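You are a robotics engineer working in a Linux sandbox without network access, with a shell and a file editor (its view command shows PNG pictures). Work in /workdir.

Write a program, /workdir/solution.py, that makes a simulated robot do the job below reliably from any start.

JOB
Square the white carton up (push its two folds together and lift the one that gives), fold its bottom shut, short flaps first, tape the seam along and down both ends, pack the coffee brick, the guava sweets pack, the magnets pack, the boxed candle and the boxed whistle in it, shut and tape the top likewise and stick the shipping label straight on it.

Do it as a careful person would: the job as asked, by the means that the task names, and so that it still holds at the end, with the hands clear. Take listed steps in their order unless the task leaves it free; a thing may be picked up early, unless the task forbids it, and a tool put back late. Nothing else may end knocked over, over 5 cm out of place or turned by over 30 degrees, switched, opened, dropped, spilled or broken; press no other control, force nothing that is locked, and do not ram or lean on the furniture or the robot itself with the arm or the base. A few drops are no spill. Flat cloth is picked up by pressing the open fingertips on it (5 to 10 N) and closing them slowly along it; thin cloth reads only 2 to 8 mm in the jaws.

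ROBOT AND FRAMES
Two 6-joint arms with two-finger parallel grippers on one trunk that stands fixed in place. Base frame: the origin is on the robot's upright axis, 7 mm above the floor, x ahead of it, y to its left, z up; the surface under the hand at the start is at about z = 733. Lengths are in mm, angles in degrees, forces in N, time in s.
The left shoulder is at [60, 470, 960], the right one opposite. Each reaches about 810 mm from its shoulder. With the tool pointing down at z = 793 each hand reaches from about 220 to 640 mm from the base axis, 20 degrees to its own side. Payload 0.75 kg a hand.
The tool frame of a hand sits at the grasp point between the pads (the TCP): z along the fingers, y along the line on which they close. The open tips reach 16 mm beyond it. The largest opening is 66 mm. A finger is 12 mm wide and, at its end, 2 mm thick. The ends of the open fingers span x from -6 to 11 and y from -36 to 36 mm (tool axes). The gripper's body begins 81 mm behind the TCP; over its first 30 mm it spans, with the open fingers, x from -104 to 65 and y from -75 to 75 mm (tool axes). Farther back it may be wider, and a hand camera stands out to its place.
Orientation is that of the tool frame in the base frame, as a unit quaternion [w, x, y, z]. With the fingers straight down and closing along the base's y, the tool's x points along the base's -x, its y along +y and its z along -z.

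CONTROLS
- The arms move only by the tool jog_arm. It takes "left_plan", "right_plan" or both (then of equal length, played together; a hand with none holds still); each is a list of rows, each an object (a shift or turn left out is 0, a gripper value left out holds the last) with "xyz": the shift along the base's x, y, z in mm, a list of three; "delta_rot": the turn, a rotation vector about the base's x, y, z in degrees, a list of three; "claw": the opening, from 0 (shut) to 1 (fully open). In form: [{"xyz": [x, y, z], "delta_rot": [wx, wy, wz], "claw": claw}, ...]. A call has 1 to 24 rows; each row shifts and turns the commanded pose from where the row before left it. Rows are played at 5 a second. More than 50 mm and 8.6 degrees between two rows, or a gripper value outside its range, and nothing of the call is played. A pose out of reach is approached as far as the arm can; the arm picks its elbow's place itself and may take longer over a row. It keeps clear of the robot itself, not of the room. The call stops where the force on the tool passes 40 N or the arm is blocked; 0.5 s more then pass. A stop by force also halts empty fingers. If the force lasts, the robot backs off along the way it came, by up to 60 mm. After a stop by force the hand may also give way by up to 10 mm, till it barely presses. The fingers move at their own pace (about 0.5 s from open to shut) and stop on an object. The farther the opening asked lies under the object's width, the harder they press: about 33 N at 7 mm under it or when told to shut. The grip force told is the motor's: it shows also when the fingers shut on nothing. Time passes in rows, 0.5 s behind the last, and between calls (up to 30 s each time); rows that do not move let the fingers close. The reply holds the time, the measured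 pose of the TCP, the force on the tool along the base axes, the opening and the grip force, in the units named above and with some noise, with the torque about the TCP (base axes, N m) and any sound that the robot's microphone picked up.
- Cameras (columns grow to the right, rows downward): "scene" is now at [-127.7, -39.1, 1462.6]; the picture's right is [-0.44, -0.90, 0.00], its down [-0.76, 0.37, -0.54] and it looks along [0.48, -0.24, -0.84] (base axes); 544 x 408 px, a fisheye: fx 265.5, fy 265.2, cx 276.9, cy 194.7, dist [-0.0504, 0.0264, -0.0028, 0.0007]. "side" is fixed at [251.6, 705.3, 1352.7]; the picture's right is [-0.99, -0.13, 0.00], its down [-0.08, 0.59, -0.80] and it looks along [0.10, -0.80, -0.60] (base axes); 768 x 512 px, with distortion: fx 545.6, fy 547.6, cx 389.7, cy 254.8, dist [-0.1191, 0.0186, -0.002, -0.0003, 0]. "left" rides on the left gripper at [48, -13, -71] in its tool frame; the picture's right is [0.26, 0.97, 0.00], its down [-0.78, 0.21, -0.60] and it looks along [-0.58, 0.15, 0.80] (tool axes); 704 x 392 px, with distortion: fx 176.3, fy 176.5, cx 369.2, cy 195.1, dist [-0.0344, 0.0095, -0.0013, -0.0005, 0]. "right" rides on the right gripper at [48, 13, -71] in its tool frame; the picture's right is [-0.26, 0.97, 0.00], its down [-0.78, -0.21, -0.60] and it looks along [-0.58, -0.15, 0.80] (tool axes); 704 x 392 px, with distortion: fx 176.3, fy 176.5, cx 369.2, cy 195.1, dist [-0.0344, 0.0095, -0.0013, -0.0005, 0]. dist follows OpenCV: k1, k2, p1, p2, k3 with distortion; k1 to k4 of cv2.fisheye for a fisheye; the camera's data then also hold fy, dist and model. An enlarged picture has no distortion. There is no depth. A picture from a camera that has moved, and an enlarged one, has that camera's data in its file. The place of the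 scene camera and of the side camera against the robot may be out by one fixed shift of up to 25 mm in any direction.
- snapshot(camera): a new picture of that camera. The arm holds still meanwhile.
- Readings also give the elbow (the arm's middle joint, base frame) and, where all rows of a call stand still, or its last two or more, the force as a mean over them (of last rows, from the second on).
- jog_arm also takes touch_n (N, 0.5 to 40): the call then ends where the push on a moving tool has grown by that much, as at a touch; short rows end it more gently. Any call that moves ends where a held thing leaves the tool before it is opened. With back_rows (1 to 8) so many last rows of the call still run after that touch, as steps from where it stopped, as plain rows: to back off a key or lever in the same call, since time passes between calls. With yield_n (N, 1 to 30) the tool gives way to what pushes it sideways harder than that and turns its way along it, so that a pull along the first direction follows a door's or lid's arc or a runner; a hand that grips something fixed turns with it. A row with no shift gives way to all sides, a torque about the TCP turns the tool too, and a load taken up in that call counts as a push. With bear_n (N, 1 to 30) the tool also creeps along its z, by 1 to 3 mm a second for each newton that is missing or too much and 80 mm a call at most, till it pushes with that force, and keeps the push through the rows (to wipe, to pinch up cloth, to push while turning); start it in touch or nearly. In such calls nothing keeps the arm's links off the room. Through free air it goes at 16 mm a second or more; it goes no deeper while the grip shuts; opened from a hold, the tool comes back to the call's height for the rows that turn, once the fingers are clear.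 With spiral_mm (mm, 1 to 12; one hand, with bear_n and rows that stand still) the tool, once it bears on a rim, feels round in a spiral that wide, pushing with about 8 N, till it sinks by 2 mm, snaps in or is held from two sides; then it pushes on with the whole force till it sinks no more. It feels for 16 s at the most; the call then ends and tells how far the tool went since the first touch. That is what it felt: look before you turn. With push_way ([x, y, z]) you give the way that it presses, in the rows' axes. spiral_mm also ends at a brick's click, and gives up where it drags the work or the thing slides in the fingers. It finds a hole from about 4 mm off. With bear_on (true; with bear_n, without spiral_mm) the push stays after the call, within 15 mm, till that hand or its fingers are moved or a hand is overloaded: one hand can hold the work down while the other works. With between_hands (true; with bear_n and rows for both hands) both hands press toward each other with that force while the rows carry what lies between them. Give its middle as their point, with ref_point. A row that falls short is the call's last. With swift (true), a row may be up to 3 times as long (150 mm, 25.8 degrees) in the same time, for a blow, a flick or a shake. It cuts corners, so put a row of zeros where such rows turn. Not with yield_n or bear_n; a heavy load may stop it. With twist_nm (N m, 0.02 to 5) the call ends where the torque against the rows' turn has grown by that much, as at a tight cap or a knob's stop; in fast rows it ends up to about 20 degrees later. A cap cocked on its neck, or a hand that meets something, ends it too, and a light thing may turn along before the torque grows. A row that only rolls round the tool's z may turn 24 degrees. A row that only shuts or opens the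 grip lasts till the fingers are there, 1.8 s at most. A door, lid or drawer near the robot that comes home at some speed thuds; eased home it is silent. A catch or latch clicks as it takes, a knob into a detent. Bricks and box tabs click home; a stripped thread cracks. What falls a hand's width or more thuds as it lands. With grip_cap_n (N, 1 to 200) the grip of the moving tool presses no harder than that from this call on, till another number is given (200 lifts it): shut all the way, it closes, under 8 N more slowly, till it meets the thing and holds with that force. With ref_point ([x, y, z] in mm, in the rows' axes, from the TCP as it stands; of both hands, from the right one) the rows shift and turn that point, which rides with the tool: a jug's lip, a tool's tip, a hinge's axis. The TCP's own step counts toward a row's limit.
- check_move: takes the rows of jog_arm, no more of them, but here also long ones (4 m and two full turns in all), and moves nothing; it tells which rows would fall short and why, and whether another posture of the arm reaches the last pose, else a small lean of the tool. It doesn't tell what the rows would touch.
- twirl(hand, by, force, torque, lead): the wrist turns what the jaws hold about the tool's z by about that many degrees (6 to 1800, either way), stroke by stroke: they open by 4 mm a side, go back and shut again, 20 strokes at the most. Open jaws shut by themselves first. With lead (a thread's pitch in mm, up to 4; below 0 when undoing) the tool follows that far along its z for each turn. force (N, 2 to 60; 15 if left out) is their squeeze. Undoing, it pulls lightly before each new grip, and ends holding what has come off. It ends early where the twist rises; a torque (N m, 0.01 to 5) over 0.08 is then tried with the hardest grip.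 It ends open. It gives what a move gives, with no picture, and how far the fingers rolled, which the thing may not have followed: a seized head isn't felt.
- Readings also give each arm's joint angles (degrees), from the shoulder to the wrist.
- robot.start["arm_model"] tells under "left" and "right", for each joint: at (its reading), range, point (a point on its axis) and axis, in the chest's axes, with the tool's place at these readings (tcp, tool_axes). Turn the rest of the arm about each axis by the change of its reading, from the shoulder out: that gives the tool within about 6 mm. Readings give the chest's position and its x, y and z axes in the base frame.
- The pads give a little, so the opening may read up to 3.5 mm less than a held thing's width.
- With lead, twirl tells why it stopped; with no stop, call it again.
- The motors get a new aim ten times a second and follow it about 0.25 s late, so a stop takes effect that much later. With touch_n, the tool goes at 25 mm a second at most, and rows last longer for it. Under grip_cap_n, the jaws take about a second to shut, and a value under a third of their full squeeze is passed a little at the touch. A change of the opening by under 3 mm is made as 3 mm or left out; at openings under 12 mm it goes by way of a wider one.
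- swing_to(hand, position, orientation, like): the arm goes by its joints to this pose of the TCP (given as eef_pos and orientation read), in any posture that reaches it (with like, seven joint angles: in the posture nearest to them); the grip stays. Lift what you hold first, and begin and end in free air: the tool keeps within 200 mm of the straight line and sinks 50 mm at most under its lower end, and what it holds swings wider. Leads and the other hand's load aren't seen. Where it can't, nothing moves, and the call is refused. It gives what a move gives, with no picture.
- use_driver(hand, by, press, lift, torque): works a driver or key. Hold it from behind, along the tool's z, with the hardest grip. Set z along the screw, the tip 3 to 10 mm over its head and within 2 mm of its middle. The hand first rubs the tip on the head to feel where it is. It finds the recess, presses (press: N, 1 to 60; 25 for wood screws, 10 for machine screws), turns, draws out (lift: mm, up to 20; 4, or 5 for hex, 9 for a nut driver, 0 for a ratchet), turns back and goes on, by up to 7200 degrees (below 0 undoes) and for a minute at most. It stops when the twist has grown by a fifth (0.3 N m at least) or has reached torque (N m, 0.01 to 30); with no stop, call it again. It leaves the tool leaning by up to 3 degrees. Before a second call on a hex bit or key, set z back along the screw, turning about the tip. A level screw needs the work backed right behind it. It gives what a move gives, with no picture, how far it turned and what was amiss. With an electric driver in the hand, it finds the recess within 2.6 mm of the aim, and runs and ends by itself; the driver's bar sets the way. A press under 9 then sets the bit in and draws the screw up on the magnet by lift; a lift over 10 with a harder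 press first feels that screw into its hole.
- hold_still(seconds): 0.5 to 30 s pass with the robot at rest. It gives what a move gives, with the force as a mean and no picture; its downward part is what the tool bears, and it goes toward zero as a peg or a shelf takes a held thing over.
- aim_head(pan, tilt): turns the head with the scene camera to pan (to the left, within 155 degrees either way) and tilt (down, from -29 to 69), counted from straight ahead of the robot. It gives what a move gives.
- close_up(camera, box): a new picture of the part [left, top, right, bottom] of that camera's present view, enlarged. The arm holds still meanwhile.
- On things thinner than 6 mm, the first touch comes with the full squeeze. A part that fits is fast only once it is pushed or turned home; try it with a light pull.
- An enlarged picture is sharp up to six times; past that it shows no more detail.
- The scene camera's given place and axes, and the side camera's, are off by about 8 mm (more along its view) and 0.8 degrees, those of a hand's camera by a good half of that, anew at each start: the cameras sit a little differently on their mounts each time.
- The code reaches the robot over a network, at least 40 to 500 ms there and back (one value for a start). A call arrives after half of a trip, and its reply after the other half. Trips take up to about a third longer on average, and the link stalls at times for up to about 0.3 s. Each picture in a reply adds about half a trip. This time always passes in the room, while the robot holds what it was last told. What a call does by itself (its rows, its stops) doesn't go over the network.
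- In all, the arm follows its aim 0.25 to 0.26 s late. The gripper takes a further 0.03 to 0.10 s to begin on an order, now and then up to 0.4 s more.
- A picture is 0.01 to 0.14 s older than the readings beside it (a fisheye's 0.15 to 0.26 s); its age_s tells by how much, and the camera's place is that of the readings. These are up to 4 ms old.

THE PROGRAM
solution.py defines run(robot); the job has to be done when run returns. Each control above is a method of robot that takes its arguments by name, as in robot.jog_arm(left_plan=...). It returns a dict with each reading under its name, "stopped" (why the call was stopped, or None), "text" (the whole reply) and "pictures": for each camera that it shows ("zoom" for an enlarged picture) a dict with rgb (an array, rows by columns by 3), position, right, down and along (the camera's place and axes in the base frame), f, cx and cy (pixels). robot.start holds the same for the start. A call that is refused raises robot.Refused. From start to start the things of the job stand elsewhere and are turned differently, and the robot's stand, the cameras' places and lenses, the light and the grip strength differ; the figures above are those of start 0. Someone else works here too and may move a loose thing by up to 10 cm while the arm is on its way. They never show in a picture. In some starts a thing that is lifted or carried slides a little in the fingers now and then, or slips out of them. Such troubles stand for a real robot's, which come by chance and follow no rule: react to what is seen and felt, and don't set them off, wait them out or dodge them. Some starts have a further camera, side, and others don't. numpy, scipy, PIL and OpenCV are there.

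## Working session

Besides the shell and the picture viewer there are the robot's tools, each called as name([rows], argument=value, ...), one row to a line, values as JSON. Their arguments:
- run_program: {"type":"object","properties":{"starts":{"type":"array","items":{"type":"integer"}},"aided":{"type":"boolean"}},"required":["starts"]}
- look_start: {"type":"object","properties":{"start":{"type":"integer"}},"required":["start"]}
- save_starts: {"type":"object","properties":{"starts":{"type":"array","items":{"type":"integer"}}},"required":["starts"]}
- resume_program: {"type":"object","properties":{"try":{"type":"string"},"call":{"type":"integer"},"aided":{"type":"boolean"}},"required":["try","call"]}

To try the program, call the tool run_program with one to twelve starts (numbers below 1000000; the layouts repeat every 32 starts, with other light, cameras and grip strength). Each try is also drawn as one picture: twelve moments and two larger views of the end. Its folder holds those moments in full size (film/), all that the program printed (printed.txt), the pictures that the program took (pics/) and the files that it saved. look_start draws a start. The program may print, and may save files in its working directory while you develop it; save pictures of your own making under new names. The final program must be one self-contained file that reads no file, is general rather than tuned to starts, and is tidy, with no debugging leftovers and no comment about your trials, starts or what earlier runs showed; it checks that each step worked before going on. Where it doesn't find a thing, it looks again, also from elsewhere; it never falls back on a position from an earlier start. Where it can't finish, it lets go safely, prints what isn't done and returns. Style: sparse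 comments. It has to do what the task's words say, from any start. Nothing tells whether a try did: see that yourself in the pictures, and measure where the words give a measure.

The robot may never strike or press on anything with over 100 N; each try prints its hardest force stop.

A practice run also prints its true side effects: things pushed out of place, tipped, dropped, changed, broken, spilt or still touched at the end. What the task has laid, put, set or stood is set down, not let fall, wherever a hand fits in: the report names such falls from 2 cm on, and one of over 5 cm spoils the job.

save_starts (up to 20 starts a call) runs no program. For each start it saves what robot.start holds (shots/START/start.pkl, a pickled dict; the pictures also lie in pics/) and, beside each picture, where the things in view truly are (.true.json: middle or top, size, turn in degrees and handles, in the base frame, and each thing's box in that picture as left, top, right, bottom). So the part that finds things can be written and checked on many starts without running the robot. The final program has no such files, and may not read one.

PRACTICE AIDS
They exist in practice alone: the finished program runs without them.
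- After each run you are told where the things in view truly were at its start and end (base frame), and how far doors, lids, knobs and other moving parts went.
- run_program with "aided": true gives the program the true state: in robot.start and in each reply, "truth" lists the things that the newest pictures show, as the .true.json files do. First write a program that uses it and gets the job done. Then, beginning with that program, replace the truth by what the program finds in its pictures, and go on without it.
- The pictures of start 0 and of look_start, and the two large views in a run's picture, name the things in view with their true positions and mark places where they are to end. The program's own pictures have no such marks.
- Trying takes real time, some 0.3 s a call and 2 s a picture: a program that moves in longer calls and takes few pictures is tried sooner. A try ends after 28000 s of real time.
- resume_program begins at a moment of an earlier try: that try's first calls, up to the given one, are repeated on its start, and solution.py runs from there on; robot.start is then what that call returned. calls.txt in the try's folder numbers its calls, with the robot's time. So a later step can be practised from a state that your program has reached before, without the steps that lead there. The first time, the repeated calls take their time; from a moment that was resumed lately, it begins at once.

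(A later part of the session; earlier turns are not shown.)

```bash
cd /workdir && cat src/r_tape.py src/s_pack.py src/t_label.py src/u_main.py
```

```text
# ---------------------------------------------------------------- taping

GUN_BOXES = [((-88, -17, 24), (128, 24, 48)), ((66, 0, 29), (176, 128, 58))]
GUN_SPHERES = np.array([(x, -17, 29, 20) for x in range(-140, -20, 22)]
                       + [(36 + 28 * cos(a), 8 + 28 * sin(a), 29, 33) for a in range(0, 360, 60)]
                       + [(141, -52, 15, 16), (141, -52, 43, 16), (110, -40, 29, 32)])
ROLLER = vec(141, -52, 29)
ROLLER_RADIUS = 12.0
LEANS = (12, -12)


def handle_grip(x, z, slant=0):
    """The tool in the gun's frame (x to the roller, z up from its side plate)."""
    return pose([x, -17, z], ry(-slant) @ rx(180)) @ pose([-3.5, 0, -6.6])


TIP_GRIP, SAGGED_GRIP, DEEP_GRIP = handle_grip(-46, 16), handle_grip(-50, 15, 47), handle_grip(-56, -10)
END_GRIP = fingertip([-120, -17, 36], np.eye(3))


def hold_gun(arm, grip):
    arm.held, arm.load = Arm.held, None
    if grip is not None:
        arm.held = np.c_[apply(inv(grip), GUN_SPHERES[:, :3]), GUN_SPHERES[:, 3]]
        arm.load = 4, apply(inv(grip), [20, -5, 25])


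def over_gun(grip, lean, height):
    """The way down to a grip from above. It leans sideways, so that the wrist stays bent as it is for taping."""
    return [shifted(grip @ pose(R=rx(lean * k)), z * Z) for k, z in ((1.7, height), (1.2, 60), (1, 0))]


def pick_gun(job):
    body, right = job.body, job.body.right
    right.bends = (-1,)
    grip = job.see_gun() @ TIP_GRIP
    (lean,), q = easiest(right, lambda lean: over_gun(grip, lean, 230), [LEANS], [PLATFORM], 50)
    high, low, grip = over_gun(grip, lean, 230)
    job.fly((right, right.track(between(high, low), q)[-1], 50))
    body.line(right, grip, step=12)
    body.settle(right)
    body.grip(right, 0, grip_cap_n=200)
    if not 17 < right.width < 28:
        raise Failed("the tape gun's handle is not in the fingers")
    job.gun = None
    hold_gun(right, SAGGED_GRIP)
    body.line(right, low, high, step=12)


def deepen_grip(job):
    """The fingertips alone let the gun twist, so the left hand holds it while the right takes it deeper."""
    body, (left, right) = job.body, job.body.arms
    gun = pose([300, 190, 1110], pointing(97, 0)) @ inv(DEEP_GRIP)
    job.fly((right, [gun @ TIP_GRIP @ pose(R=ry(-11))], None), (left, [backed(gun @ END_GRIP, 110), gun @ END_GRIP], OPENING))
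    body.grip(right, 0, grip_cap_n=13)
    body.grip(right, 0, grip_cap_n=200)
    hold_gun(right, TIP_GRIP)
    body.line(right, gun @ TIP_GRIP)
    body.settle(left, right)
    gun = right.pose @ inv(job.see_held_gun(right, TIP_GRIP, (0, 20, 40)))
    body.line(left, backed(gun @ END_GRIP, 45), gun @ END_GRIP, step=15)
    body.settle(left)
    body.grip(left, 0, grip_cap_n=200)
    if not 17 < left.width < 28:
        raise Failed("the left hand did not get the tape gun")
    hold_gun(left, END_GRIP)
    hold_gun(right, None)
    body.play(Stroke(left, [left.aim] * 3), Stroke(right, [right.aim] * 3, 55))
    gun = left.pose @ inv(job.see_held_gun(left, END_GRIP))
    body.line(right, gun @ DEEP_GRIP, step=8)
    body.settle(right)
    body.grip(right, 0)
    if not 13 < right.width < 20:
        raise Failed("the right hand did not get the tape gun back")
    hold_gun(left, None)
    hold_gun(right, DEEP_GRIP)
    body.play(Stroke(left, [left.aim] * 3, OPENING), Stroke(right, [right.aim] * 3))
    body.line(left, backed(left.target, 80))


def press_seam(job):
    """The open left hand comes down astride the seam and holds both long flaps shut."""
    body, left = job.body, job.body.left
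    at = lambda z: job.lid @ fingertip([60, 0, z], pointing(180, 58))
    job.fly((left, [at(95), at(0)], OPENING))
    body.settle(left)
    body.line(left, at(25), step=8, learn=False)
    body.line(left, at(0), step=6, push=pushing(-12 * Z))
    job.upper[:] = 90


def lay_tape(job):
    body, (left, right) = job.body, job.body.arms
    lid, grip, wall = job.lid, DEEP_GRIP, HALF_LENGTH + BOARD / 2 + ROLLER_RADIUS

    def at(x, z, lean):
        return lid @ pose([x, 0, z], ry(lean) @ axes(Y, -X)) @ pose(-ROLLER) @ grip

    def roll(*places, push=None, step=4):
        push = push and pushing(lid[:3, :3] @ vec(push[0], 0, push[1]), apply(inv(grip), ROLLER))
        body.line(right, *[at(*place) for place in places], step=step, push=push, learn=False)
        trace_gun(job, grip)

    def sight():
        body.settle(right)
        return job.see_held_gun(right, grip)

    course = [(-wall - 30, 40, -20), (-wall - 15, -48, -20), (-wall, 25, 0), (100, 12, 10), (wall + 6, 16, 50), (wall, -40, 50)]
    job.fly((right, [at(*place) for place in course], None))
    press_seam(job)
    lid = job.see_carton() @ inv(job.carton) @ job.lid
    roll((-wall - 25, -48, -20), step=15)
    grip = sight()
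    roll((-wall - 2, -48, -20))
    roll((-wall + 8, -48, -20), (-wall + 8, -5, -20), push=(6, 0))
    roll((-wall - 4, 0, -20), (-wall - 2, 28, -10), (-106, 26, 5), step=6)
    grip = sight()
    roll((-106, 12, 5), step=3)
    roll((-106, 12, 5), (-106, 12, 5), (-35, 12, 5), push=(0, -7), step=5)
    body.line(left, shifted(left.target, lid[:3, :3] @ vec(40, 0, 50)))
    corner = lambda head, pitch, turn, z=0: lid @ fingertip([100, -62, z], pointing(head, pitch, turn))
    sweep = right.track(through([right.target] + [at(*place) for place in course[3:]], 40, 14))
    choice, q = easiest(left, lambda *c: [corner(*c, 30), corner(*c)], [(100, 115, 130), (20, 35), (-40, 0)],
                        job.room("carton"), 0, [arm_spheres(right, q, 20) for q in sweep],
                        carton_boxes(job.carton, job.upper, job.lower))
    job.fly((left, q, 0))
    body.line(left, corner(*choice), step=6, learn=False)
    body.play(stroke(left, [corner(*choice)] * 2, push=pushing(-12 * Z)))
    roll((100, 12, 10), (120, 12, 20), push=(0, -7), step=7)
    roll((120, 22, 20), (wall + 10, 22, 50), (wall + 8, -4, 50), step=6)
    grip = sight()
    roll((wall + 2, -4, 50))
    roll((wall - 8, -4, 50), (wall - 8, -4, 50), (wall - 8, -36, 50), push=(-5, 0), step=3)
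    for lean in (38, 28):
        roll((wall - 8, -36, lean), push=(-5, 0))
        if "snap" in SPY.last["text"]:
            break
    roll((wall + 25, -36, 30), (wall + 25, 70, 10), step=10)
    body.line(left, corner(*choice, 40))
    return grip


def return_gun(job, grip):
    body, right = job.body, job.body.right

    def way(turn, lean):
        T = job.gun_home @ pose(R=rz(turn)) @ DEEP_GRIP
        return over_gun(shifted(T, (job.table + TIP + 4 - T[2, 3]) * Z), lean, 200)

    (turn, lean), q = easiest(right, way, [(0,), LEANS], [PLATFORM], 20)
    high, low, down = way(turn, lean)
    job.fly((right, q, None))
    body.line(right, low, shifted(down, 20 * Z), step=9)
    hold_gun(right, None)
    body.line(right, down, step=4, learn=False)
    body.play(Stroke(right, [right.aim] * 8, np.r_[np.linspace(16, 28, 5), 36, 44, 44]), learn=False)
    body.line(right, low, high)
    right.bends = Arm.bends
    job.gun = job.gun_home
    job.see_gun()
# ---------------------------------------------------------------- packing

SLOTS = {"coffee brick": (57, -37, 0), "guava sweets pack": (-55, -37, 0), "boxed candle": (55, 40, 0),
         "boxed whistle": (-40, 40, 0), "magnets pack": (55, -37, 36)}
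GENTLE_GRIP = 12


def thing_grip(size, turn, pitch, along=0):
    """The tool in a thing's frame; the fingers close across its width."""
    height = TIP * cos(pitch) + 8 * abs(sin(pitch)) + size[2] / 3 - 1
    return pose([along * size[0], 0, height - size[2] / 2], rz(turn) @ ry(pitch) @ DOWN)


def opening_for(size):
    return min(OPENING, size[1] + 16)


def hold_thing(arm, grip, size):
    centres = [(x * (size[0] - size[1]) / 2, 0, 0) for x in (-1, 0, 1)]
    arm.held = np.c_[apply(inv(grip), centres), [norm(size[1:]) / 2] * 3]


def slot_pose(name, size, turn, lean):
    """A thing in the carton's frame, tipped toward the middle on its inner edge so that the hand fits in."""
    row = np.sign(SLOTS[name][1])
    edge = SLOTS[name] + vec(0, -row * size[1] / 2, 1.5 * BOARD - HALF_HEIGHT + 1)
    return pose(edge, rx(row * lean)) @ pose(size * [0, row, 1] / 2, rz(turn))


def ways_to_grip(job, arm, place, size, boxes, *choices):
    return ranked(arm, lambda *c: from_above(place @ thing_grip(size, *c), 80), choices, boxes, opening_for(size),
                  touching=job.furniture()[:1])


def ways_into_carton(job, name, C):
    """For each arm and pitch of the grip with which a thing goes into its slot: the score and how it lies there."""
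    size, boxes = job.things[name][1], carton_boxes(C)
    walls = [PLATFORM] + boxes[::3] + boxes[1::3]
    ways = {}
    for arm, pitch in itertools.product(job.body.arms, range(-30, 31, 10)):
        def way(*lie):
            return from_above(C @ slot_pose(name, size, *lie) @ thing_grip(size, 0, pitch), 200 - SLOTS[name][2])
        found = ranked(arm, way, [(0, 180), (16, 19)], walls, size[1] + 8)
        if found and found[0][0] > -9:
            ways[arm, pitch] = found[0]
    return ways


def packing_plan(job, name, place, ways, boxes):
    """Score, arm, grip, joints over the thing and lie in the slot, for a thing that lies at this place."""
    plans = [(min(score - 6, fit) + 0.2 * fit, arm, grip, q, ((lie[0] + grip[0]) % 360, lie[1]))
             for (arm, pitch), (fit, lie, _) in ways.items()
             for score, grip, q in ways_to_grip(job, arm, place, job.things[name][1], boxes, (0, 180), [pitch]) if score > 0]
    return max(plans, key=lambda plan: plan[0], default=None)


def pick(job, name, arm, hold, q):
    body = job.body
    job.park(body.other(arm))
    job.fly((arm, q, opening_for(job.things[name][1])))
    place, size = job.see_thing(name, arm)
    grip = thing_grip(size, *hold)
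    body.line(arm, shifted(place @ grip, size[2] * Z), step=15)
    body.settle(arm)
    body.line(arm, place @ grip, step=8)
    body.grip(arm, 0, grip_cap_n=GENTLE_GRIP)
    log("picked", name, arm.width, err(arm))
    if not size[1] - 9 < arm.width < size[1] + 4:
        raise Failed(f"the {name} is not in the fingers")
    hold_thing(arm, grip, size)
    body.line(arm, shifted(place @ grip, 80 * Z), step=15)
    return grip


def put(job, name, arm, grip, place, height):
    body, size = job.body, job.things[name][1]
    job.fly((arm, from_above(place @ grip, height), None), without=[name])
    body.settle(arm, within=2.5)
    grip = job.see_held(name, arm, grip)
    body.line(arm, *from_above(shifted(place @ grip, 25 * Z), height - 25), step=15)
    body.line(arm, place @ grip, step=5, learn=False)
    body.grip(arm, size[1] + 8)
    arm.held = Arm.held
    job.things[name] = place, size
    body.line(arm, shifted(place @ grip, height * Z), step=15)
    trace_thing(job, name, place, arm)


def move_aside(job, name, C, ways, keep_free):
    """Sets a thing down outside these boxes where it can be packed from, or else nearer to the left hand."""
    left = job.body.left
    place, size = job.things[name]
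    boxes = job.room(name)[1:]
    others = job.room("carton", name)[2:]
    later = [PLATFORM] + others + carton_boxes(C)
    grips = sorted([(score, arm, grip, q) for arm in job.body.arms for score, grip, q in
                    ways_to_grip(job, arm, place, size, boxes, (0, 180), range(-60, 61, 15), (0, -0.2, 0.2))],
                   key=lambda g: abs(g[2][1]) / 15 + 15 * abs(g[2][2]) - min(g[0], 8))
    grips = [g for arm in job.body.arms for g in [g for g in grips if g[1] is arm and g[0] > -3][:3]]

    def spots(xs, ys, z, boxes):
        found = []
        for x, y, turn in itertools.product(xs, ys, (0, -45, 45, 90)):
            T = pose([x, y, z + size[2] / 2], rz(heading(vec(x, y, 0) - left.shoulder) + turn))
            rim = apply(T, (size + [10, 50, 0]) / 2 * list(itertools.product(np.linspace(-1, 1, 5), np.linspace(-1, 1, 5), [0])))
            room = min(gaps(rim, 0, boxes).min(), job.inland(rim).min())
            if room > 0:
                found.append((min(room, 15) - abs(turn) / 30 - norm(T[:2, 3] - [330, 420]) / 25, T))
        return [T for _, T in sorted(found, key=lambda f: -f[0])]

    on_table = spots(range(250, 620, 20), range(100, 560, 20), job.table, boxes + keep_free)
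    ready = (T for T in on_table if packing_plan(job, name, T, ways, later))
    if job.skew > 75:
        x, y = job.carton[:2, 3]
        relays = spots([x - 30, x], y + np.arange(-60, 121, 30), job.table + 12, others)
    else:
        relays = spots(range(250, 620, 20), range(-200, 300, 20), job.table, boxes)
    relays = sorted(relays, key=lambda T: norm(T[:3, 3] - left.shoulder))
    relays = [T for T in relays if norm(T[:3, 3] - left.shoulder) < norm(place[:3, 3] - left.shoulder) - 40]
    for goal in itertools.chain(itertools.islice(ready, 12), relays):
        for (score, arm, hold, q), turn in itertools.product(grips, (0, 180)):
            T = goal @ pose(R=rz(turn))
            if any(way[0] > 0 for way in ways_to_grip(job, arm, T, size, boxes, *[[c] for c in hold])):
                log("plan aside", name[:9], arm.name, hold, round(score), ii(place[:2, 3]), ii(T[:2, 3]))
                put(job, name, arm, pick(job, name, arm, hold, q), T, 80)
                job.see_thing(name, arm)
                return True
    return False


def make_room(job):
    """Moves the things that lie in the way of the work, or that no hand could take into the carton from there."""
    x, y, head = job.places["packing"]
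    C = carton_pose(x, y, job.table + UPRIGHT, head)
    area = squaring_area(job, job.places["squaring"])
    area += [patch(job, job.places["work"], 300, 230), patch(job, job.places["packing"], 310, 290, (0, -10))]
    ways = {name: ways_into_carton(job, name, C) for name in SLOTS}

    def misplaced(name):
        later = job.room("carton", name)[1:] + carton_boxes(C)
        return distance_between(job.things[name], area) < 0 or not packing_plan(job, name, job.things[name][0], ways[name], later)

    for _ in range(12):
        names = sorted(SLOTS, key=lambda name: norm(job.things[name][0][:3, 3] - job.carton[:3, 3]))
        if not any(misplaced(name) and move_aside(job, name, C, ways[name], area) for name in names):
            break
    log("plan left", [n for n in SLOTS if misplaced(n)])


def pack(job, name):
    C, size = job.carton, job.things[name][1]
    ways = ways_into_carton(job, name, C)
    for _ in range(3):
        plan = packing_plan(job, name, job.things[name][0], ways, job.room(name)[1:])
        if plan or not move_aside(job, name, C, ways, []):
            break
    if not plan:
        raise Failed(f"no hand can take the {name} to the carton")
    score, arm, hold, q, lie = plan
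    log("plan", name[:9], arm.name[0], hold, round(score))
    grip = pick(job, name, arm, hold, q)
    put(job, name, arm, grip, job.see_carton() @ slot_pose(name, size, *lie), 200 - SLOTS[name][2])
    del job.things[name]
# ---------------------------------------------------------------- the label

LABEL_SPOT = vec(0, 36, 0)
LABEL_PINCH = vec(-44, 0, 0)
LABEL_DROOP = 37
LABEL_CHOICES = (0, 10, -10), (22, 30), (90, -90)


def label_pinch(label, head, pitch, roll):
    """The way to the label's overhanging end, and the way on which it peels off."""
    grip = label @ fingertip(LABEL_PINCH, pointing(head, pitch, roll))
    return [backed(grip, 35), grip, shifted(backed(grip, 45), 75 * Z)]


def labelling_place(job):
    """The nearest place for the carton that leaves the right hand its way to the label."""
    x, y = job.carton[:2, 3]
    places = [(x, y, heading(job.carton[:3, 0]))] + [(job.places["packing"][0] + 15, y, 100) for y in range(-80, 131, 30)]

    def room(place):
        boxes = job.room("carton", "label") + carton_boxes(moved_to(job.carton, place), job.upper, job.lower)
        ways = ranked(job.body.right, partial(label_pinch, job.label), LABEL_CHOICES, boxes, 30)
        return max([min(score, 12) - abs(choice[0]) / 3 for score, choice, _ in ways], default=-99) - place[1] / 100

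    return max(places, key=room)


def stick_label(job):
    body, (left, right) = job.body, job.body.arms
    bring(job, slide_carton, labelling_place(job), 40)
    job.park(left)
    choice, q = easiest(right, partial(label_pinch, job.label), LABEL_CHOICES, job.room("label"), 30)
    job.fly((right, q, 30))
    before, grip, off = label_pinch(job.see_label(right), *choice)
    body.line(right, before)
    body.settle(right)
    body.line(right, grip, step=6)
    body.settle(right)
    body.grip(right, 0, grip_cap_n=200)
    body.line(right, off, step=5, learn=False)
    grip = inv(job.label) @ grip
    right.held = np.c_[apply(inv(grip), [(-15, 0, -15), (15, 0, -35)]), (42, 42)]

    def at(back, height):
        return job.lid @ pose(LABEL_SPOT + [back, 0, height]) @ grip

    job.fly((right, [at(16, 110), at(0, 5), at(-50, 10)], None))
    body.line(right, at(16, 85), step=10)
    body.settle(right)
    grip = job.see_held_label(grip)
    body.line(right, at(16, 80), step=6)
    body.settle(right)
    body.line(right, at(16, 55), at(9, 40), at(3, 20), at(0, 7), step=4, learn=False)
    right.held = Arm.held
    trace_label(job, "laid")

    def dab(x, z, *lean):
        return job.lid @ fingertip(LABEL_SPOT + [x, 0, z], pointing(*lean))

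    def press(x):
        body.line(left, shifted(left.target, 12 * Z), dab(x, 12, *lean), dab(x, 0, *lean), step=7, learn=False)
        body.play(stroke(left, [dab(x, 0, *lean)] * 2, push=pushing(-8 * Z)))

    lean, q = easiest(left, lambda *lean: [dab(45, 40, *lean), dab(45, 0, *lean), dab(-48, 0, *lean)], [[180], (45, 55, 65)],
                      job.room("carton"), 44)
    job.fly((left, q, 44))
    press(45)
    press(22)
    body.line(right, at(0, 9), learn=False)
    body.grip(right, 8)
    body.line(right, at(-32, 10), step=4, learn=False)
    body.line(right, at(-100, 80))
    for x in (0, -24, -48):
        press(x)
    body.line(left, shifted(left.target, 50 * Z))
    trace_label(job, "done")
# ---------------------------------------------------------------- the job


def open_carton(job):
    bring(job, slide_carton, job.places["squaring"], 16)
    square_up(job)


def shut_flaps(job):
    bring(job, drag_open_carton, job.places["work"], 14)
    fold_flaps(job)


def tape_seam(job):
    pick_gun(job)
    deepen_grip(job)
    return_gun(job, lay_tape(job))


def fill(job):
    bring(job, drag_open_carton, job.places["packing"], 35)
    for name in SLOTS:
        pack(job, name)


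STEPS = [("room", make_room), ("square", open_carton), ("stand", stand_up), ("fold1", shut_flaps), ("tape1", tape_seam),
         ("flip", turn_over), ("pack", fill), ("fold2", shut_flaps), ("tape2", tape_seam), ("label", stick_label)]
```

```bash
cd /workdir && cat exp/harness.py exp/lib1.py exp/full.py tools/build.py tools/d.sh tools/dry.py tools/dryall.py tools/fake.py tools/l.sh tools/tr.py tools/sub.py tools/mont.py tools/vis.py tools/mkjobs.py
```

```text
# ================= development harness
import pickle, io, base64, zlib, time, traceback, json
np.set_printoptions(precision=1,suppress=True,linewidth=220)
_LOG=[]; _PICS=[]; _TRACE=[]
def ii(v): return '('+' '.join('%d'%round(x) for x in v)+')'
def _fmt(a):
    if isinstance(a,(float,np.floating)): return '%.2f'%a
    return str(a)
def log(*a): _LOG.append('%d t%.0f '%(SPY.n,SPY.t)+' '.join(map(_fmt,a)))
def gauged(t,G):
    t=dict(t)
    for k in('centre','pivot','handles'):
        if k in t: t[k]=apply(G,t[k]).round(1).tolist()
    if 'yaw' in t: t['yaw']=round(float(t['yaw']+heading(G[:3,0])),1)
    return t
def gauge(job):
    A=np.array([job.things[n][0][:3,3] for n in THINGS]+[job.label[:3,3],apply(job.gun,29*Z)]); B=np.array([SPY.T[n]['centre'] for n in [*THINGS,'shipping label','red tape gun']])
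    a,b=A-A.mean(0),B-B.mean(0); M=rz(atan2(np.cross(b,a)[:,2].sum(),(a*b)[:,:2].sum())); G=pose(A.mean(0)-M@B.mean(0),M)
    SPY.T={k:gauged(t,G) for k,t in SPY.T.items()}; SPY.T['gauge']={'T':G}; log('gauge',G[:3,3],heading(M[:,0]),'worst',np.abs(apply(G,B)-A).max())
class Spy:
    def __init__(s,robot,n=0):
        s._r=robot; s.start=robot.start; s.Refused=robot.Refused; s.n=n; s.T={'right wall':{'now':2}}; s.fresh=set(); s.t=robot.start.get('time_s',0); s.note(robot.start)
    def note(s,r):
        if r.get('truth'): s.fresh={t['name'].replace('white carton ','') for t in r['truth']}
        for t in r.get('truth') or []: s.T[t['name'].replace('white carton ','')]=gauged(t,s.T.get('gauge',{}).get('T',np.eye(4)))
    def __getattr__(s,k):
        if k.startswith('__'): raise AttributeError(k)
        def f(**kw):
            r=getattr(s._r,k)(**kw); s.n+=1; s.note(r); s.t=r.get('time_s',s.t); s.last=r
            _TRACE.append((s.n,k,{a:b for a,b in r.items() if a not in('pictures','text')},kw))
            if k not in('snapshot','close_up'):
                x=[l for l in r['text'].split('\n') if not l.startswith(('left_','right_','chest','head','time','left joints','right joints','stops so far'))]
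                if x: log('TEXT',x)
            return r
        return f
class _P(pickle.Pickler):
    def persistent_id(s,o):
        if isinstance(o,Spy): return '@spy'
        if isinstance(o,type) and globals().get(o.__name__) is o and o.__module__==__name__: return o.__name__
class _U(pickle.Unpickler):
    def persistent_load(s,n): return SPY if n=='@spy' else globals()[n]
def dumps(o):
    f=io.BytesIO(); _P(f).dump(o); return zlib.compress(f.getvalue(),3)
def loads(b): return _U(io.BytesIO(zlib.decompress(b))).load()
def checkpoint(name,state):
    SPY.hold_still(seconds=.5); slim(state[0]); state[1].overview=[]
    open('ck_%s_%d.pkl'%(name,SPY.n),'wb').write(dumps((state,SPY.T))); log('CHECKPOINT',name,'real %.0f'%(time.time()-_T0))
def keep(name,*o): open('kp_%04d_%s.pkl'%(SPY.n,name),'wb').write(dumps((o,{k:SPY.T[k] for k in SPY.fresh})))
def shot(b,name,cam='side',at=None,size=300):
    if cam=='side':
        if at is None: rgb=SPY.snapshot(camera='side')['pictures']['side']['rgb']
        else:
            v=b.views['side']; uv=np.clip(v.project(box_corners([size*.6]*3)+at),0,[768,512])
            rgb=SPY.close_up(camera='side',box=[int(x) for x in np.r_[uv.min(0),uv.max(0)]])['pictures']['zoom']['rgb']
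    else: rgb=(b.snapshot(cam) if at is None else b.close_up(cam,box_corners([size*.6]*3)+at)).rgb
    cv2.imwrite('v_%04d_%s.jpg'%(SPY.n,name),np.array(rgb,np.uint8)[...,::-1])
def angles():
    n=['right wall']+[a+' '+b+' flap' for b in('bottom','top') for a in('left','right','front','back')]
    v=['%d'%round(SPY.T[k]['now'])+('' if k in SPY.fresh else '?') if k in SPY.T else '-' for k in n]
    c=SPY.T.get('white carton',{})
    v[0]=next(('%.0f'%(SPY.T[k]['now'] if k!='back wall' else 180-SPY.T[k]['now']) for k in('right wall','left wall','back wall') if k in SPY.fresh),v[0])
    return 'W%s B[%s] T[%s] at %s y%s t%s%s'%(v[0],' '.join(v[1:5]),' '.join(v[5:]),c.get('centre'),c.get('yaw'),c.get('tilt'),'' if 'white carton' in SPY.fresh else '?')
def run(robot):
    global SPY,_T0
    _T0=time.time(); SPY=Spy(robot,RESUME[1] if RESUME else 0); state=None
    if RESUME:
        state,T=loads(base64.b64decode(RESUME[0])); SPY.T={**T,**SPY.T}
    try: main(SPY,state)
    except Exception:
        log('|'.join(l.strip()[:110] for l in traceback.format_exc().split('\n')[3:] if l.strip()[:1] not in '~^').replace('File "solution.py",','\n')); print(traceback.format_exc().strip().split('\n')[-1])
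    SPY.close_up(camera='scene',box=[0,0,40,30]); log('END real %.0f'%(time.time()-_T0))
    open('log.txt','w').write('\n'.join(_LOG)+'\n'); pickle.dump(_TRACE,open('trace.pkl','wb'))
def err(a): return offset(a.target,a.pose)
def slim(b):
    for v in b.views.values(): v.rgb=np.zeros_like(v.rgb); v.data=dict(v.data,rgb=v.rgb)
def tframe():
    """carton frame from truth: x=left, y=back, z=top"""
    T={k:SPY.T[k] for k in (SPY.fresh if sum('wall' in k or 'flap' in k for k in SPY.fresh)>3 else SPY.T)}; A,B=[],[]
    w=next((T[k]['now'] if k!='back wall' else 180-T[k]['now'] for k in('right wall','left wall','back wall') if k in T),SPY.T['right wall']['now'])
    mid={'left':vec(122,0,0),'right':vec(-122,0,0),'back':vec(-85*cos(w),1.7+85*sin(w),0),'front':vec(85*cos(w),-1.7-85*sin(w),0)}
    for n,m in mid.items():
        k=n+' wall' if n!='front' else 'white carton'; h=46.6 if n in('left','right') else 50.6
        if 'centre' in T.get(k,()): A.append(m); B.append(T[k]['centre'])
        for e,s in(('top',1),('bottom',-1)):
            if f'{n} {e} flap' in T: A.append(m+s*h*Z); B.append(T[f'{n} {e} flap']['pivot'])
    A,B=np.array(A),np.array(B); Rm=Rotation.align_vectors(B-B.mean(0),A-A.mean(0))[0].as_matrix()
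    return pose(B.mean(0)-Rm@A.mean(0),Rm)
def report(b,t):
    C=tframe(); log(t,angles().split(' at')[0],ii(C[:3,3]),'h%.0f z%s'%(heading(C[:3,0]),ii(np.degrees(np.arcsin(C[2,:3])))),'e',ii(err(b.left)[:3]),ii(err(b.right)[:3]),'F',ii(b.left.force),ii(b.right.force))
def kframe():
    C=tframe(); h=heading(C[:3,0]); return pose(C[:3,3],rz(135+wrap(h-135,180)))
def worst(arm,joints,B,w):
    g=np.stack([gaps(*arm_spheres(arm,joints,w),[x]) for x in B],1); i=np.unravel_index(g.argmin(),g.shape)
    return 'gap %.0f at %d/%d box%s sph%d'%(g.min(),i[0],len(joints),ii(B[i[1]][1]),i[2]) if g.min()<10 else ''
def tgun(guess):
    g=SPY.T['red tape gun']; c=np.array(g['centre'])
    if g['tilt']<2: return pose(c,rz(g['yaw']))@pose([0,0,-29])
    h=np.array(g['handles'][0])
    M=Rotation.align_vectors([c-h,guess[:3,1]],[[93,17,0],[0,1,0]])[0].as_matrix()
    return pose(c,M)@pose([0,0,-29])
def tfolds(K):
    C=tframe(); M=inv(K)@C; up,lo=np.zeros(4),np.zeros(4)
    for n,d in(('left',X),('back',Y),('right',-X),('front',-Y)):
        for e,s in(('top',1),('bottom',-1)):
            k=int(round(heading(M[:3,:3]@d)/90))%4; a=SPY.T.get(f'{n} {e} flap',{}).get('now',0)
            if s*M[2,2]>0: up[k]=a
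            else: lo[-k%4]=a
    return up,lo
def nearframe(K):
    C=tframe(); C=min((C@pose(R=M) for M in(rx(0),rx(180),ry(180),rz(180))),key=lambda T:norm(offset(K,T)[3:])); return C
def overlay(p,sets,k=1,text=''):
    im=cv2.resize(p.rgb[...,::-1],None,fx=k,fy=k,interpolation=cv2.INTER_CUBIC)
    for solids,poses in sets:
        e=edge_evidence(p,solids,poses,2)
        if e:
            P=np.array(poses)[e[0]]; uv=p.project((P[:,:3,:3]@e[1][...,None])[...,0]+P[:,:3,3])
            for u,n,v in zip(uv,e[2],e[3][:,1:4].max(1)):
                t=n[::-1]*[1,-1]*2.5; cv2.line(im,tuple(np.int32(((u-t+.5)*k-.5)*16)),tuple(np.int32(((u+t+.5)*k-.5)*16)),(0,255,0) if v>.55 else (255,0,255),1,cv2.LINE_AA,4)
    cv2.putText(im,text,(3,34),0,.55,(0,255,255)); return im
_FITS={}; _fit=fit; _sure=sure; _LOOKS=[]; _RATIO=[]; _OV=[]
def fit(pictures,solids,model,*a,**k):
    x,f,n=_fit(pictures,solids,model,*a,**k); _FITS[f,n]=(pictures,solids,model(x)); return x,f,n
def sure(f,n,*a,**k):
    r=_sure(f,n,*a,**k); _RATIO.append('%d/%d%s'%(f,n,'' if r else '!'))
    if (f,n) in _FITS:
        P,S,T=_FITS[f,n]; _OV.extend(overlay(p,[(S,T)],text=_RATIO[-1]) for p in P)
    _FITS.clear(); return r
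def fresh(n): return SPY.T[n] if n in SPY.fresh else None
def d2(T,t,add=0,per=180): return '(%.0f %.0f %.0f; %.1f)'%(*(T[:3,3]-t['centre']),wrap(heading(T[:3,0])-t['yaw']-add,per)) if t else '?'
def versus(s,m,a,r):
    if m=='see_carton':
        K=nearframe(s.carton); d=offset(K,s.carton); return 'at',ii([*s.carton[:2,3],heading(s.carton[:3,0])]),'err',ii(d[[0,1,2,5]]),'skew %.0f'%s.skew,ii(s.upper),angles().split(' at')[0]
    if m=='see_gun': return d2(r@pose(29*Z),fresh('red tape gun'),0,360),
    if m=='see_label': return d2(r,fresh('shipping label'),90,360),
    if m=='see_thing': return a[0][:9],d2(r[0],fresh(a[0])),ii(r[1][1:])
    if m=='see_held': return a[0][:9],d2(a[1].pose@inv(r),fresh(a[0])),'slid',ii(offset(a[2],r))
    if m=='see_held_gun':
        G=a[0].pose@inv(r); return 'roller err',ii(apply(G,ROLLER)-apply(tgun(G),ROLLER)),'slid',ii(offset(a[1],r)),a[0].width
    if m=='see_held_label': return 'slid',ii(offset(a[0],r)),fresh('shipping label')
    return r,
class TJob(Job):
    def look(s,*a,**k):
        p=Job.look(s,*a,**k); q=Picture(dict(p.data,rgb=p.rgb)); q.pose,q.spheres,q.boxes=p.pose,p.spheres,p.boxes; _LOOKS.append((a[0],q)); return p
def _wrap(m):
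    def f(s,*a,**k):
        slim(s.body); before=dumps((s,m,a,k)); _LOOKS.clear(); _RATIO.clear(); _OV.clear(); r=None
        try:
            r=getattr(Job,m)(s,*a,**k); return r
        finally:
            try: v=versus(s,m,a,r) if r is not None else ('FAILED',)
            except Exception as e: v=(repr(e),)
            log(m,*_RATIO,*v)
            if _LOOKS: keep(m,before,list(_LOOKS))
            for i,im in enumerate(_OV): cv2.imwrite('o_%04d_%d.jpg'%(SPY.n,i),im)
    setattr(TJob,m,f)
for _m in dir(Job):
    if _m.startswith('see_'): _wrap(_m)
def trace_square(job,F,end,tips):
    L,R=job.body.arms; log('sq',end,angles().split(' B')[0],'tips',*[t[1:] for t in tips],'d %.0f'%norm(tips[0]-tips[1]),'F',ii(L.force),ii(R.force))
def trace_gun(job,grip):
    R=job.body.right; K=inv(job.lid); G=R.pose@inv(grip)
    log('aim',ii(apply(K@R.target@inv(grip),ROLLER)),'read',ii(apply(K@G,ROLLER)),'true' if 'red tape gun' in SPY.fresh else '?',ii(apply(K@tgun(G),ROLLER)),'F',ii(K[:3,:3]@R.force),R.width,ii(offset(job.carton,kframe())[[0,1,5]]))
def trace_thing(job,n,place,arm):
    t=SPY.T[n]; log(n,'' if n in SPY.fresh else '?','in K',ii(apply(inv(job.carton),t['centre'])),'want',ii(apply(inv(job.carton),place[:3,3])),'yaw',wrap(t['yaw']-heading(job.carton[:3,0]),180),'tilt',t['tilt'],'e',ii(err(arm)),arm.width,'carton',ii(offset(job.carton,kframe())[[0,1,5]]))
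def trace_flaps(job,t):
    L,R=job.body.arms; log(t,angles().split(' at')[0],ii(offset(job.carton,kframe())[[0,1,2,5]]),'e',ii(err(L)[:3]),ii(err(R)[:3]),'F',ii(L.force),ii(R.force),L.width,R.width)
def trace_label(job,t):
    b=job.body; L,R=b.arms; l=SPY.T['shipping label']; K=inv(job.lid); log(t,'' if 'shipping label' in SPY.fresh else '?',apply(K,l['centre']),'yaw %.0f'%wrap(l['yaw']+90-heading(job.lid[:3,0]),180),'tilt',l['tilt'],vec(*l['foot_top_z'])-job.lid[2,3],'tips',ii(apply(K@L.pose,[3,0,16])),ii(apply(K@R.pose,[3,0,16])),'F',ii(L.force),ii(R.force),R.width,{k:v for k,v in l.items() if k not in('name','centre','size','yaw','tilt','foot_top_z')})
def main(robot,st):
    if st is None:
        b=Body(robot); job=TJob(b,calibrate(b)); job.survey(); gauge(job); choose_places(job); log('plan',job.places); k=0; checkpoint('survey',(b,job,0))
    else: b,job,k=st
    for k in range(k,STOP):
        STEPS[k][1](job); checkpoint(STEPS[k][0],(b,job,k+1))
import os,sys,glob,base64,re
src='\n\n'.join(open(f).read() for f in sorted(glob.glob('/workdir/src/*.py')))
res='None'
if len(sys.argv)>2:
    f=sorted(glob.glob(f'/workdir/runs/{sys.argv[2]+("" if "start" in sys.argv[2] else "*")}/ck_{sys.argv[3]}_*.pkl'))[0]; n=int(re.findall(r'_(\d+).pkl',f)[0])
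    res='(%r,%d)'%(base64.b64encode(open(f,'rb').read()).decode(),n); print('resume',f.split('/')[3],n,len(res))
out=src+open('/workdir/exp/harness.py').read()+open('/workdir/exp/lib1.py').read()+open(f'/workdir/exp/{sys.argv[1]}.py').read()+'\nSTOP=%s\nRESUME='%os.environ.get('STOP',10)+res+'\n'
compile(out,'solution.py','exec'); open('/workdir/solution.py','w').write(out)
#!/bin/bash
cd /workdir; python3 tools/build.py "$@" && python3 tools/dry.py $V | awk '{$1=$1};1' | tr '\n' ';' | sed 's/min|q4|/m/g; s/\. / /g; s/[0-9]* t0 //g; s/np.float64//g; s/\(\.[0-9]\)[0-9]*/\1/g'
# runs solution.py's main from its checkpoint on a robot that follows perfectly
import sys,traceback
exec(compile(open('/workdir/solution.py').read(),'solution.py','exec'),globals())
exec(open('/workdir/tools/fake.py').read())
SPY=Fake(); state,SPY.T=loads(base64.b64decode(RESUME[0]))
try: main(SPY,state); print('dry ok',SPY.n,'calls',*[l for l in _LOG if '-v' in sys.argv and('easiest' in l or 'plan' in l)],sep='\n ')
except Exception:
    print(''.join(l[:200] for l in traceback.format_exc().splitlines(True)[3:] if l.strip()[:1] not in '~^')); print(*[l for l in _LOG[:-1] if 'easiest' in l or 'plan' in l][-3:],_LOG[-1:],sep='\n'); open('/workdir/solution.py','w').write('def run(robot): print("dry run failed")\nraise SystemExit\n(')
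import os; os.environ['OMP_NUM_THREADS']=os.environ['OPENBLAS_NUM_THREADS']='1'
exec(open('/workdir/tools/load.py').read()); exec(open('/workdir/tools/fake.py').read())
J=pickle.load(open('/workdir/shots/jobs.pkl','rb')); V='-v' in sys.argv
def mk(s):
    global SPY
    SPY=Fake(); SPY.T={}; _LOG.clear(); b=Body(type('R',(),{'start':start(s)}))
    for a in b.arms: a.aim=PARKED
    b.call('x'); job=Job(b,0); vars(job).update(pickle.loads(pickle.dumps(J[s]))); choose_places(job); return job
def one(s):
    job=mk(s); t0=time.time(); out=''
    for name,f in STEPS[:int(os.environ.get('STOP',99))]:
        n=len(_LOG); t1=time.time()
        try: f(job)
        except Exception as e:
            fr=[x for x in traceback.extract_tb(e.__traceback__)[1:] if not isinstance(e,Failed) or x.filename[13]>'m']; out+=f' FAIL {name}: {e!r} '+'>'.join(f'{x.name}:{x.lineno}' for x in fr[-3:]); break
        finally:
            low=[float(re.search(r'\) (-?[\d.]+) \(',l)[1]) for l in _LOG[n:] if 'easiest' in l]; k=sum('aside' in l for l in _LOG[n:])
            if low and min(low)<-2: out+=' %s%.0f'%(name,min(low))
            if k: out+=f' {name}+{k}'
            if time.time()-t1>15: out+=' %s %.0fs'%(name,time.time()-t1)
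    return f'{s}: {SPY.n}c'+out+''.join(l[l.index(' ['):] for l in _LOG if 'plan left' in l and '[]' not in l)+V*('\n'+str(job.places)+'\n'+'\n'.join(l for l in _LOG if 'easiest' in l or 'plan' in l))
import re,multiprocessing
if __name__=='__main__':
    with multiprocessing.Pool(2) as P:
        for r in P.imap(one,[int(a) for a in sys.argv[1:] if a!='-v'] or range(32)): print(r,flush=True)
class Fake:
    last={"text":""};n=0;t=0;fresh=set();Refused=KeyError
    def __getattr__(s,k): return lambda **kw:{'stopped':None}
class Any(np.float64):
    def __lt__(s,o): return o>3
    def __gt__(s,o): return True
def _call(self,control,**kw):
    SPY.n+=1
    for a in self.arms:
        a.read_q=a.aim-a.error; a.read_pose=a.forward(a.read_q); a.width=a.opening or Any(10)
    return {'stopped':None,'text':'heard rip snap'}
Body.call=_call
def _seek(s,name,span,refine,expected,*a,**k): SPY.n+=1; return [expected,s.skew,s.upper] if name=='carton' else [s.things[name][1],expected] if a and name in s.things else [expected]
Job.seek=_seek
for _m in list(vars(TJob)):
    if _m.startswith('see_'): delattr(TJob,_m)
for _m in list(globals()):
    if _m.startswith('trace_') or _m in('shot','keep','checkpoint'): globals()[_m]=lambda *a,**k:None
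#!/bin/bash
# l.sh runglob [tail] [grep]
for d in /workdir/runs/$1*; do echo "== $(basename $d)"; grep -E "${3:-.}" $d/log.txt | grep -v "END real" | sed -E 's/^([0-9]+) t[0-9]+/\1/; s/np.float64//g; s/^ line ([0-9]+), in ([a-z_<>]+)\|[^|]*\|/ in \2 /; s/<run_path>.//; s/ +/ /g' | tail -${2:-12} | cut -c1-${W:-170}; done
# tr.py run from to : readings per call
exec(open('/workdir/tools/load.py').read())
r,a,z=sys.argv[1],int(sys.argv[2]),int(sys.argv[3]); ck=sys.argv[4] if len(sys.argv)>4 else r
for n,k,b,kw in replay(r,ck+'*/ck_*'):
    if a<=n<=z: print(n,k[:4],*['%s %d tip%s F%s w%.0f'%(x.name[0],len(kw.get(x.name+'_plan',[])),apply(x.pose,[3,0,16]).round(1),ii(x.force),x.width) for x in b.arms if x.name+'_plan' in kw or k!='jog_arm'])
def sub(f,a,b,n=1):
    f='/workdir/'+f; s=open(f).read(); assert a in s,(f,a); open(f,'w').write(s.replace(a,b) if n==0 else s.replace(a,b,n))
def cut(f,a,b,new):
    f='/workdir/'+f; s=open(f).read(); i=s.index(a); j=s.index(b,i) if b else len(s); open(f,'w').write(s[:i]+new+s[j:])
import sys,glob,cv2,numpy as np,os
def mont(files,out,cols=3,w=520):
    ims=[]
    for f in files:
        im=cv2.imread(f) if isinstance(f,str) else f
        s=w/im.shape[1]; im=cv2.resize(im,None,fx=s,fy=s,interpolation=cv2.INTER_AREA if s<1 else cv2.INTER_CUBIC)
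        if isinstance(f,str): cv2.putText(im,os.path.basename(f)[:-4],(4,16),0,0.5,(0,255,255),1)
        ims.append(im[:,:w])
    rows=[]
    for i in range(0,len(ims),cols):
        r=ims[i:i+cols]; h=max(x.shape[0] for x in r)
        row=np.zeros((h,w*cols,3),np.uint8)
        for j,x in enumerate(r): row[:x.shape[0],j*w:j*w+x.shape[1]]=x
        rows.append(row)
    cv2.imwrite(out,np.vstack(rows))
if __name__=='__main__':
    mont(sys.argv[3:],'/workdir/view/m.png',int(sys.argv[1]),int(sys.argv[2]))
exec(open('/workdir/tools/load.py').read())
def woodof(ps):
    v=np.concatenate([p.rgb.reshape(-1,1,3) for p in ps]); h,s,l=hsv(v); return np.median(v[(h>=10)&(h<=20)&(s>70)&(s<170)&(l>60)],0)
AL,AR=arms()
def prep(p,wood,ql=PARKED,qr=PARKED,wl=66,wr=66,boxes=()):
    p.balanced=np.float32(p.rgb*WOOD/wood); a,b=arm_spheres(AL,ql,wl),arm_spheres(AR,qr,wr); p.spheres=(np.r_[a[0][0],b[0][0]],np.r_[a[1],b[1]]); p.boxes=[PLATFORM,*boxes]; return p
def sheet(ims,n,name='m',k=1):
    ims=[cv2.resize(i,None,fx=k,fy=k,interpolation=cv2.INTER_AREA) for i in ims]
    h,w=max(i.shape[0] for i in ims),max(i.shape[1] for i in ims); ims=[cv2.copyMakeBorder(i,0,h-i.shape[0],0,w-i.shape[1],0) for i in ims]; ims+=[ims[0]*0]*(-len(ims)%n)
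    cv2.imwrite(f'/workdir/view/{name}.png',np.vstack([np.hstack(ims[i:i+n]) for i in range(0,len(ims),n)]))
def again(pat,ims=None):
    """repeats the kept see_* calls with the present code"""
    global SPY
    class S: n=t=0
    for f in sorted(glob.glob('/workdir/runs/'+pat)):
        SPY=S(); (before,looks),SPY.T=loads(open(f,'rb').read()); SPY.fresh=set(SPY.T); SPY.T.setdefault('right wall',{'now':90}); job,m,a,k=loads(before); _RATIO.clear(); _OV.clear()
        def look(c,*_,**__):
            if not looks: raise Failed('no more pictures')
            c,p=looks.pop(0); p.balanced=np.float32(p.rgb*job.body.balance[c]); return p
        job.look=look; job.park=lambda *a:None
        try: v=versus(job,m,a,getattr(Job,m)(job,*a,**k))
        except Failed as e: v=(e,)
        print(f[14:-4].replace('/kp_',' ').replace('start',''),*_RATIO,*v)
        if ims is not None: ims+=_OV
exec(open('/workdir/tools/vis.py').read())
out={}; ims=[]
for s in range(32):
    st=start(s); b=Body(type('R',(),{'start':st})); p=b.views['scene']; prep(p,woodof([p]),b.left.q,b.right.q); T=truth(s); table=T['coffee brick']['centre'][2]-18; job=Job(b,table)
    job.top,=candidates([p],Plan(table,(0,-1000),(1100,800),8.),{'table':rectangle(TABLE)},range(-30,31,2),share=.5)
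    t=T.get('white carton') or {'centre':[276,-119,741],'yaw':-112}
    F=pose([*t['centre'][:2],table],rz(t['yaw']+90)); C=F@inv(ground_frame(np.eye(4),FLAT))
    C1=fit_carton([p],C,FLAT,np.zeros(4),np.zeros(4))[0]; d=(C[:3,3]-C1[:3,3])*[1,1,0]
    plan=Plan(table+32,cell=4.); Gs=candidates([p],plan,{"red": rectangle((136, 40), (-88, -17)), "not wood": circle(36, 8, 64)},range(-50,51,10),3,(job.inland(plan.points)>12)&(plan.points[...,1]<T['shipping label']['centre'][1]-70))
    G,f,n=best_fit(fit_pose([p],shifted(G,-32*Z),GUN_SOLIDS,on_table(12,6)) for G in Gs)
    l=T['shipping label']; out[s]=dict(table=table,top=shifted(job.top,d),carton=C,gun=shifted(G,d),gun_home=shifted(G,d),label=pose(l['centre'],rz(l['yaw']+90)),things={k:(pose(T[k]['centre'],rz(T[k]['yaw'])),vec(*THINGS[k][0])) for k in THINGS})
    print(s,ii([*G[:2,3]+d[:2],heading(G[:3,0])]),'%.1f'%(f/n),end='; ')
    pl=Plan(table,(0,-1000),(1100,800),9.); v=p.sample(pl.points)[...,::-1].copy(); v[np.abs(job.inland(pl.points))<5]=255; ims.append(v[::-1,::-1].copy())
sheet(ims,8); pickle.dump(out,open('/workdir/shots/jobs.pkl','wb'))
```

View /workdir/start0/pics/000_side.png

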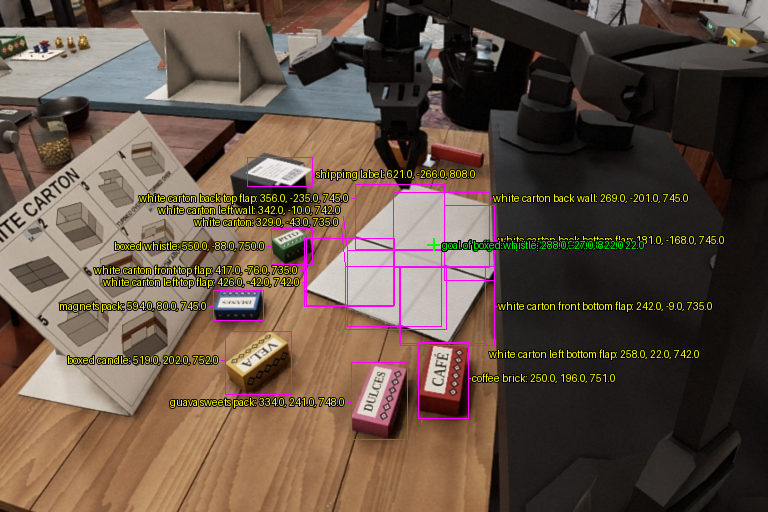

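```bash
cd /workdir && cat tools/load.py; ls runs | tail -5; W=220 tools/l.sh 085 14; df -h /workdir | tail -1; du -sh runs
```

```text
import glob,pickle,sys,json,time
sys.path.insert(0,'/workdir/tools')
from truth import *
from mont import mont
for _f in sorted(glob.glob('/workdir/src/*.py')): exec(compile(open(_f).read(),_f,'exec'))
np.set_printoptions(precision=2,suppress=True,linewidth=200)
exec(open('/workdir/exp/harness.py').read()); exec(open('/workdir/exp/lib1.py').read()); SPY=None
np.set_printoptions(precision=2,suppress=True,linewidth=200)
def kept(pat): return [loads(open(f,'rb').read()) for f in sorted(glob.glob('/workdir/runs/'+pat))]
def ortho(p,F,xr,yr,z,res=4,grid=10):
    xs=np.arange(xr[0],xr[1],1/res); ys=np.arange(yr[1],yr[0],-1/res)
    P=np.stack([*np.meshgrid(xs,ys),np.full((len(ys),len(xs)),z)],-1)
    im=p.sample(apply(F,P))[...,::-1].copy(); ov=im.copy()
    for x in range(xr[0],xr[1],grid):
        cv2.line(ov,(int((x-xr[0])*res),0),(int((x-xr[0])*res),9999),(255,255,0),1)
        if x%(2*grid)==0:
            for i in(im,ov): cv2.putText(i,str(x),(int((x-xr[0])*res),12),0,.4,(255,255,255))
    for y in range(yr[0],yr[1],grid):
        cv2.line(ov,(0,int((yr[1]-y)*res)),(9999,int((yr[1]-y)*res)),(255,255,0),1)
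        if y%(2*grid)==0:
            for i in(im,ov): cv2.putText(i,str(y),(0,int((yr[1]-y)*res)),0,.4,(255,255,255))
    return cv2.addWeighted(im,.7,ov,.3,0)
def arms():
    st=start(0); A=Arm('left',st),Arm('right',st)
    for a in A: a.aim=PARKED
    return A
def draw(sph,boxes,at=(380,0,900),k=.75,size=(520,440),views=((0,90),(0,0),(90,0)),text=''):
    out=[]
    for az,el in views:
        R=rz(az)@ry(el); right,up,dep=-R[:,1],R[:,2],R[:,0]
        im=np.full((size[1],size[0],3),255,np.uint8)
        px=lambda P:np.int32(np.c_[(P-at)@right*k+size[0]/2,-(P-at)@up*k+size[1]/2])
        for (c,r),col in zip(sph,((200,120,60),(60,60,200))):
            c=c.reshape(-1,3); r=np.resize(r,len(c)); g=gaps(c,r,boxes)
            for p,rr,gg in zip(px(c),r,g): cv2.circle(im,tuple(map(int,p)),max(1,int(rr*k)),col if gg>-1 else (255,0,255),1 if gg>-1 else 2)
        for T,s in boxes:
            P=px(apply(T,box_corners(s)))
            for i in range(8):
                for b_ in(1,2,4):
                    if not i&b_: cv2.line(im,tuple(map(int,P[i])),tuple(map(int,P[i|b_])),(0,0,0))
        cv2.putText(im,text,(3,14),0,.5,(0,100,0)); im[-1]=0; im[:,-1]=0; out.append(im)
    return np.hstack(out)
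def replay(run,ck):
    global SPY
    class S: T={}; fresh=set(); n=0; t=0
    SPY=S(); st,SPY.T=loads(open(glob.glob(f'/workdir/runs/{ck}')[0],'rb').read()); b=st[0]
    for n,k,r,kw in pickle.load(open(glob.glob(f'/workdir/runs/{run}*/trace.pkl')[0],'rb')):
        Spy.note(SPY,r); SPY.n=n; SPY.t=r.get('time_s',0)
        if 'left_eef_pos' in r:
            for a in b.arms: a.read(r)
            yield n,k,b,kw
084_start3
084_start7
085_start0
085_start3
085_start4
== 085_start0
118 plan left []
119 CHECKPOINT room real 205
119 plan slide right (0, 0, -10) 13.91
123 see_carton 53/67 at (306 -123 69) err (2 -3 -2 0) skew 88 (0 0 0 0) W2 B[0 - 0 0] T[0 0? 0 0]
127 see_carton 81/100 at (358 -118 76) err (2 -3 -3 0) skew 88 (0 0 0 0) W2 B[0 - 0 0] T[0 0? 0 0]
129 see_carton 86/103 at (359 -119 76) err (3 -3 -3 0) skew 88 (0 0 0 0) W2 B[0 - 0 0] T[0 0? 0 0]
131 TEXT ['stopped in row 6 (right hand): the force on the tool passed its limit at 48 N (the readings are from after the stop); the commanded pose is now the measured one']
131 
 in main 
 in open_carton 
 in square_up 
 in lines 
 in play 
 in check Failed: a move was stopped: stopped in row 6 (right hand): the force on the tool passed its limit a
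== 085_start3
45 CHECKPOINT survey real 87
45 plan aside magnets p left (0, 15, 0) 11 (540 82) (330 440)
49 see_thing 56/60 magnets p (-1 0 0; 0.6) (50 24)
52 picked magnets pack 49.00 [-1.7 1.2 -3.5 0.4 0.2 0.2]
53 TEXT ['stopped in row 6 (left hand): the held thing left the tool; the commanded pose is now the measured one']
53 
 in main 
 in make_room 
 in <genexpr> 
 in move_aside 
 in pick 
 in line 
 in play 
 in check Failed: a move was stopped: stopped in row 6 (left hand): the held thing left the tool; the command
== 085_start4
53 see_carton 88/101 at (413 29 91) err (2 -3 -1 0) skew 88 (0 0 0 0) W2 B[0? 0? 0 0] T[0? 0 0 0]
57 see_carton 86/99 at (410 28 90) err (2 -4 -2 0) skew 88 (0 0 0 0) W2 B[0? 0 0 0] T[0? 0? 0 0]
57 plan slide left (0, 225, -10) 14.97
59 see_carton 87/100 at (409 28 90) err (2 -3 -2 0) skew 88 (0 0 0 0) W2 B[0? 0? 0 0] T[0? 0 0 0]
63 see_carton 87/100 at (407 28 89) err (3 -3 -2 0) skew 88 (0 0 0 0) W2 B[0? 0 0 0] T[0? 0? 0 0]
65 see_carton 104/113 at (407 28 89) err (3 -3 -3 0) skew 88 (0 0 0 0) W2 B[0 0 0? 0?] T[0 0 0? 0?]
68 TEXT ['stopped in row 3 (left hand): the force on the tool passed its limit at 50 N (the readings are from after the stop); the commanded pose is now the measured one']
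68 
 in main 
 in open_carton 
 in square_up 
 in line 
 in play 
 in check Failed: a move was stopped: stopped in row 3 (left hand): the force on the tool passed its limit at
/dev/vda        252G  3.3G   78G   4% /
1.5G	runs
```

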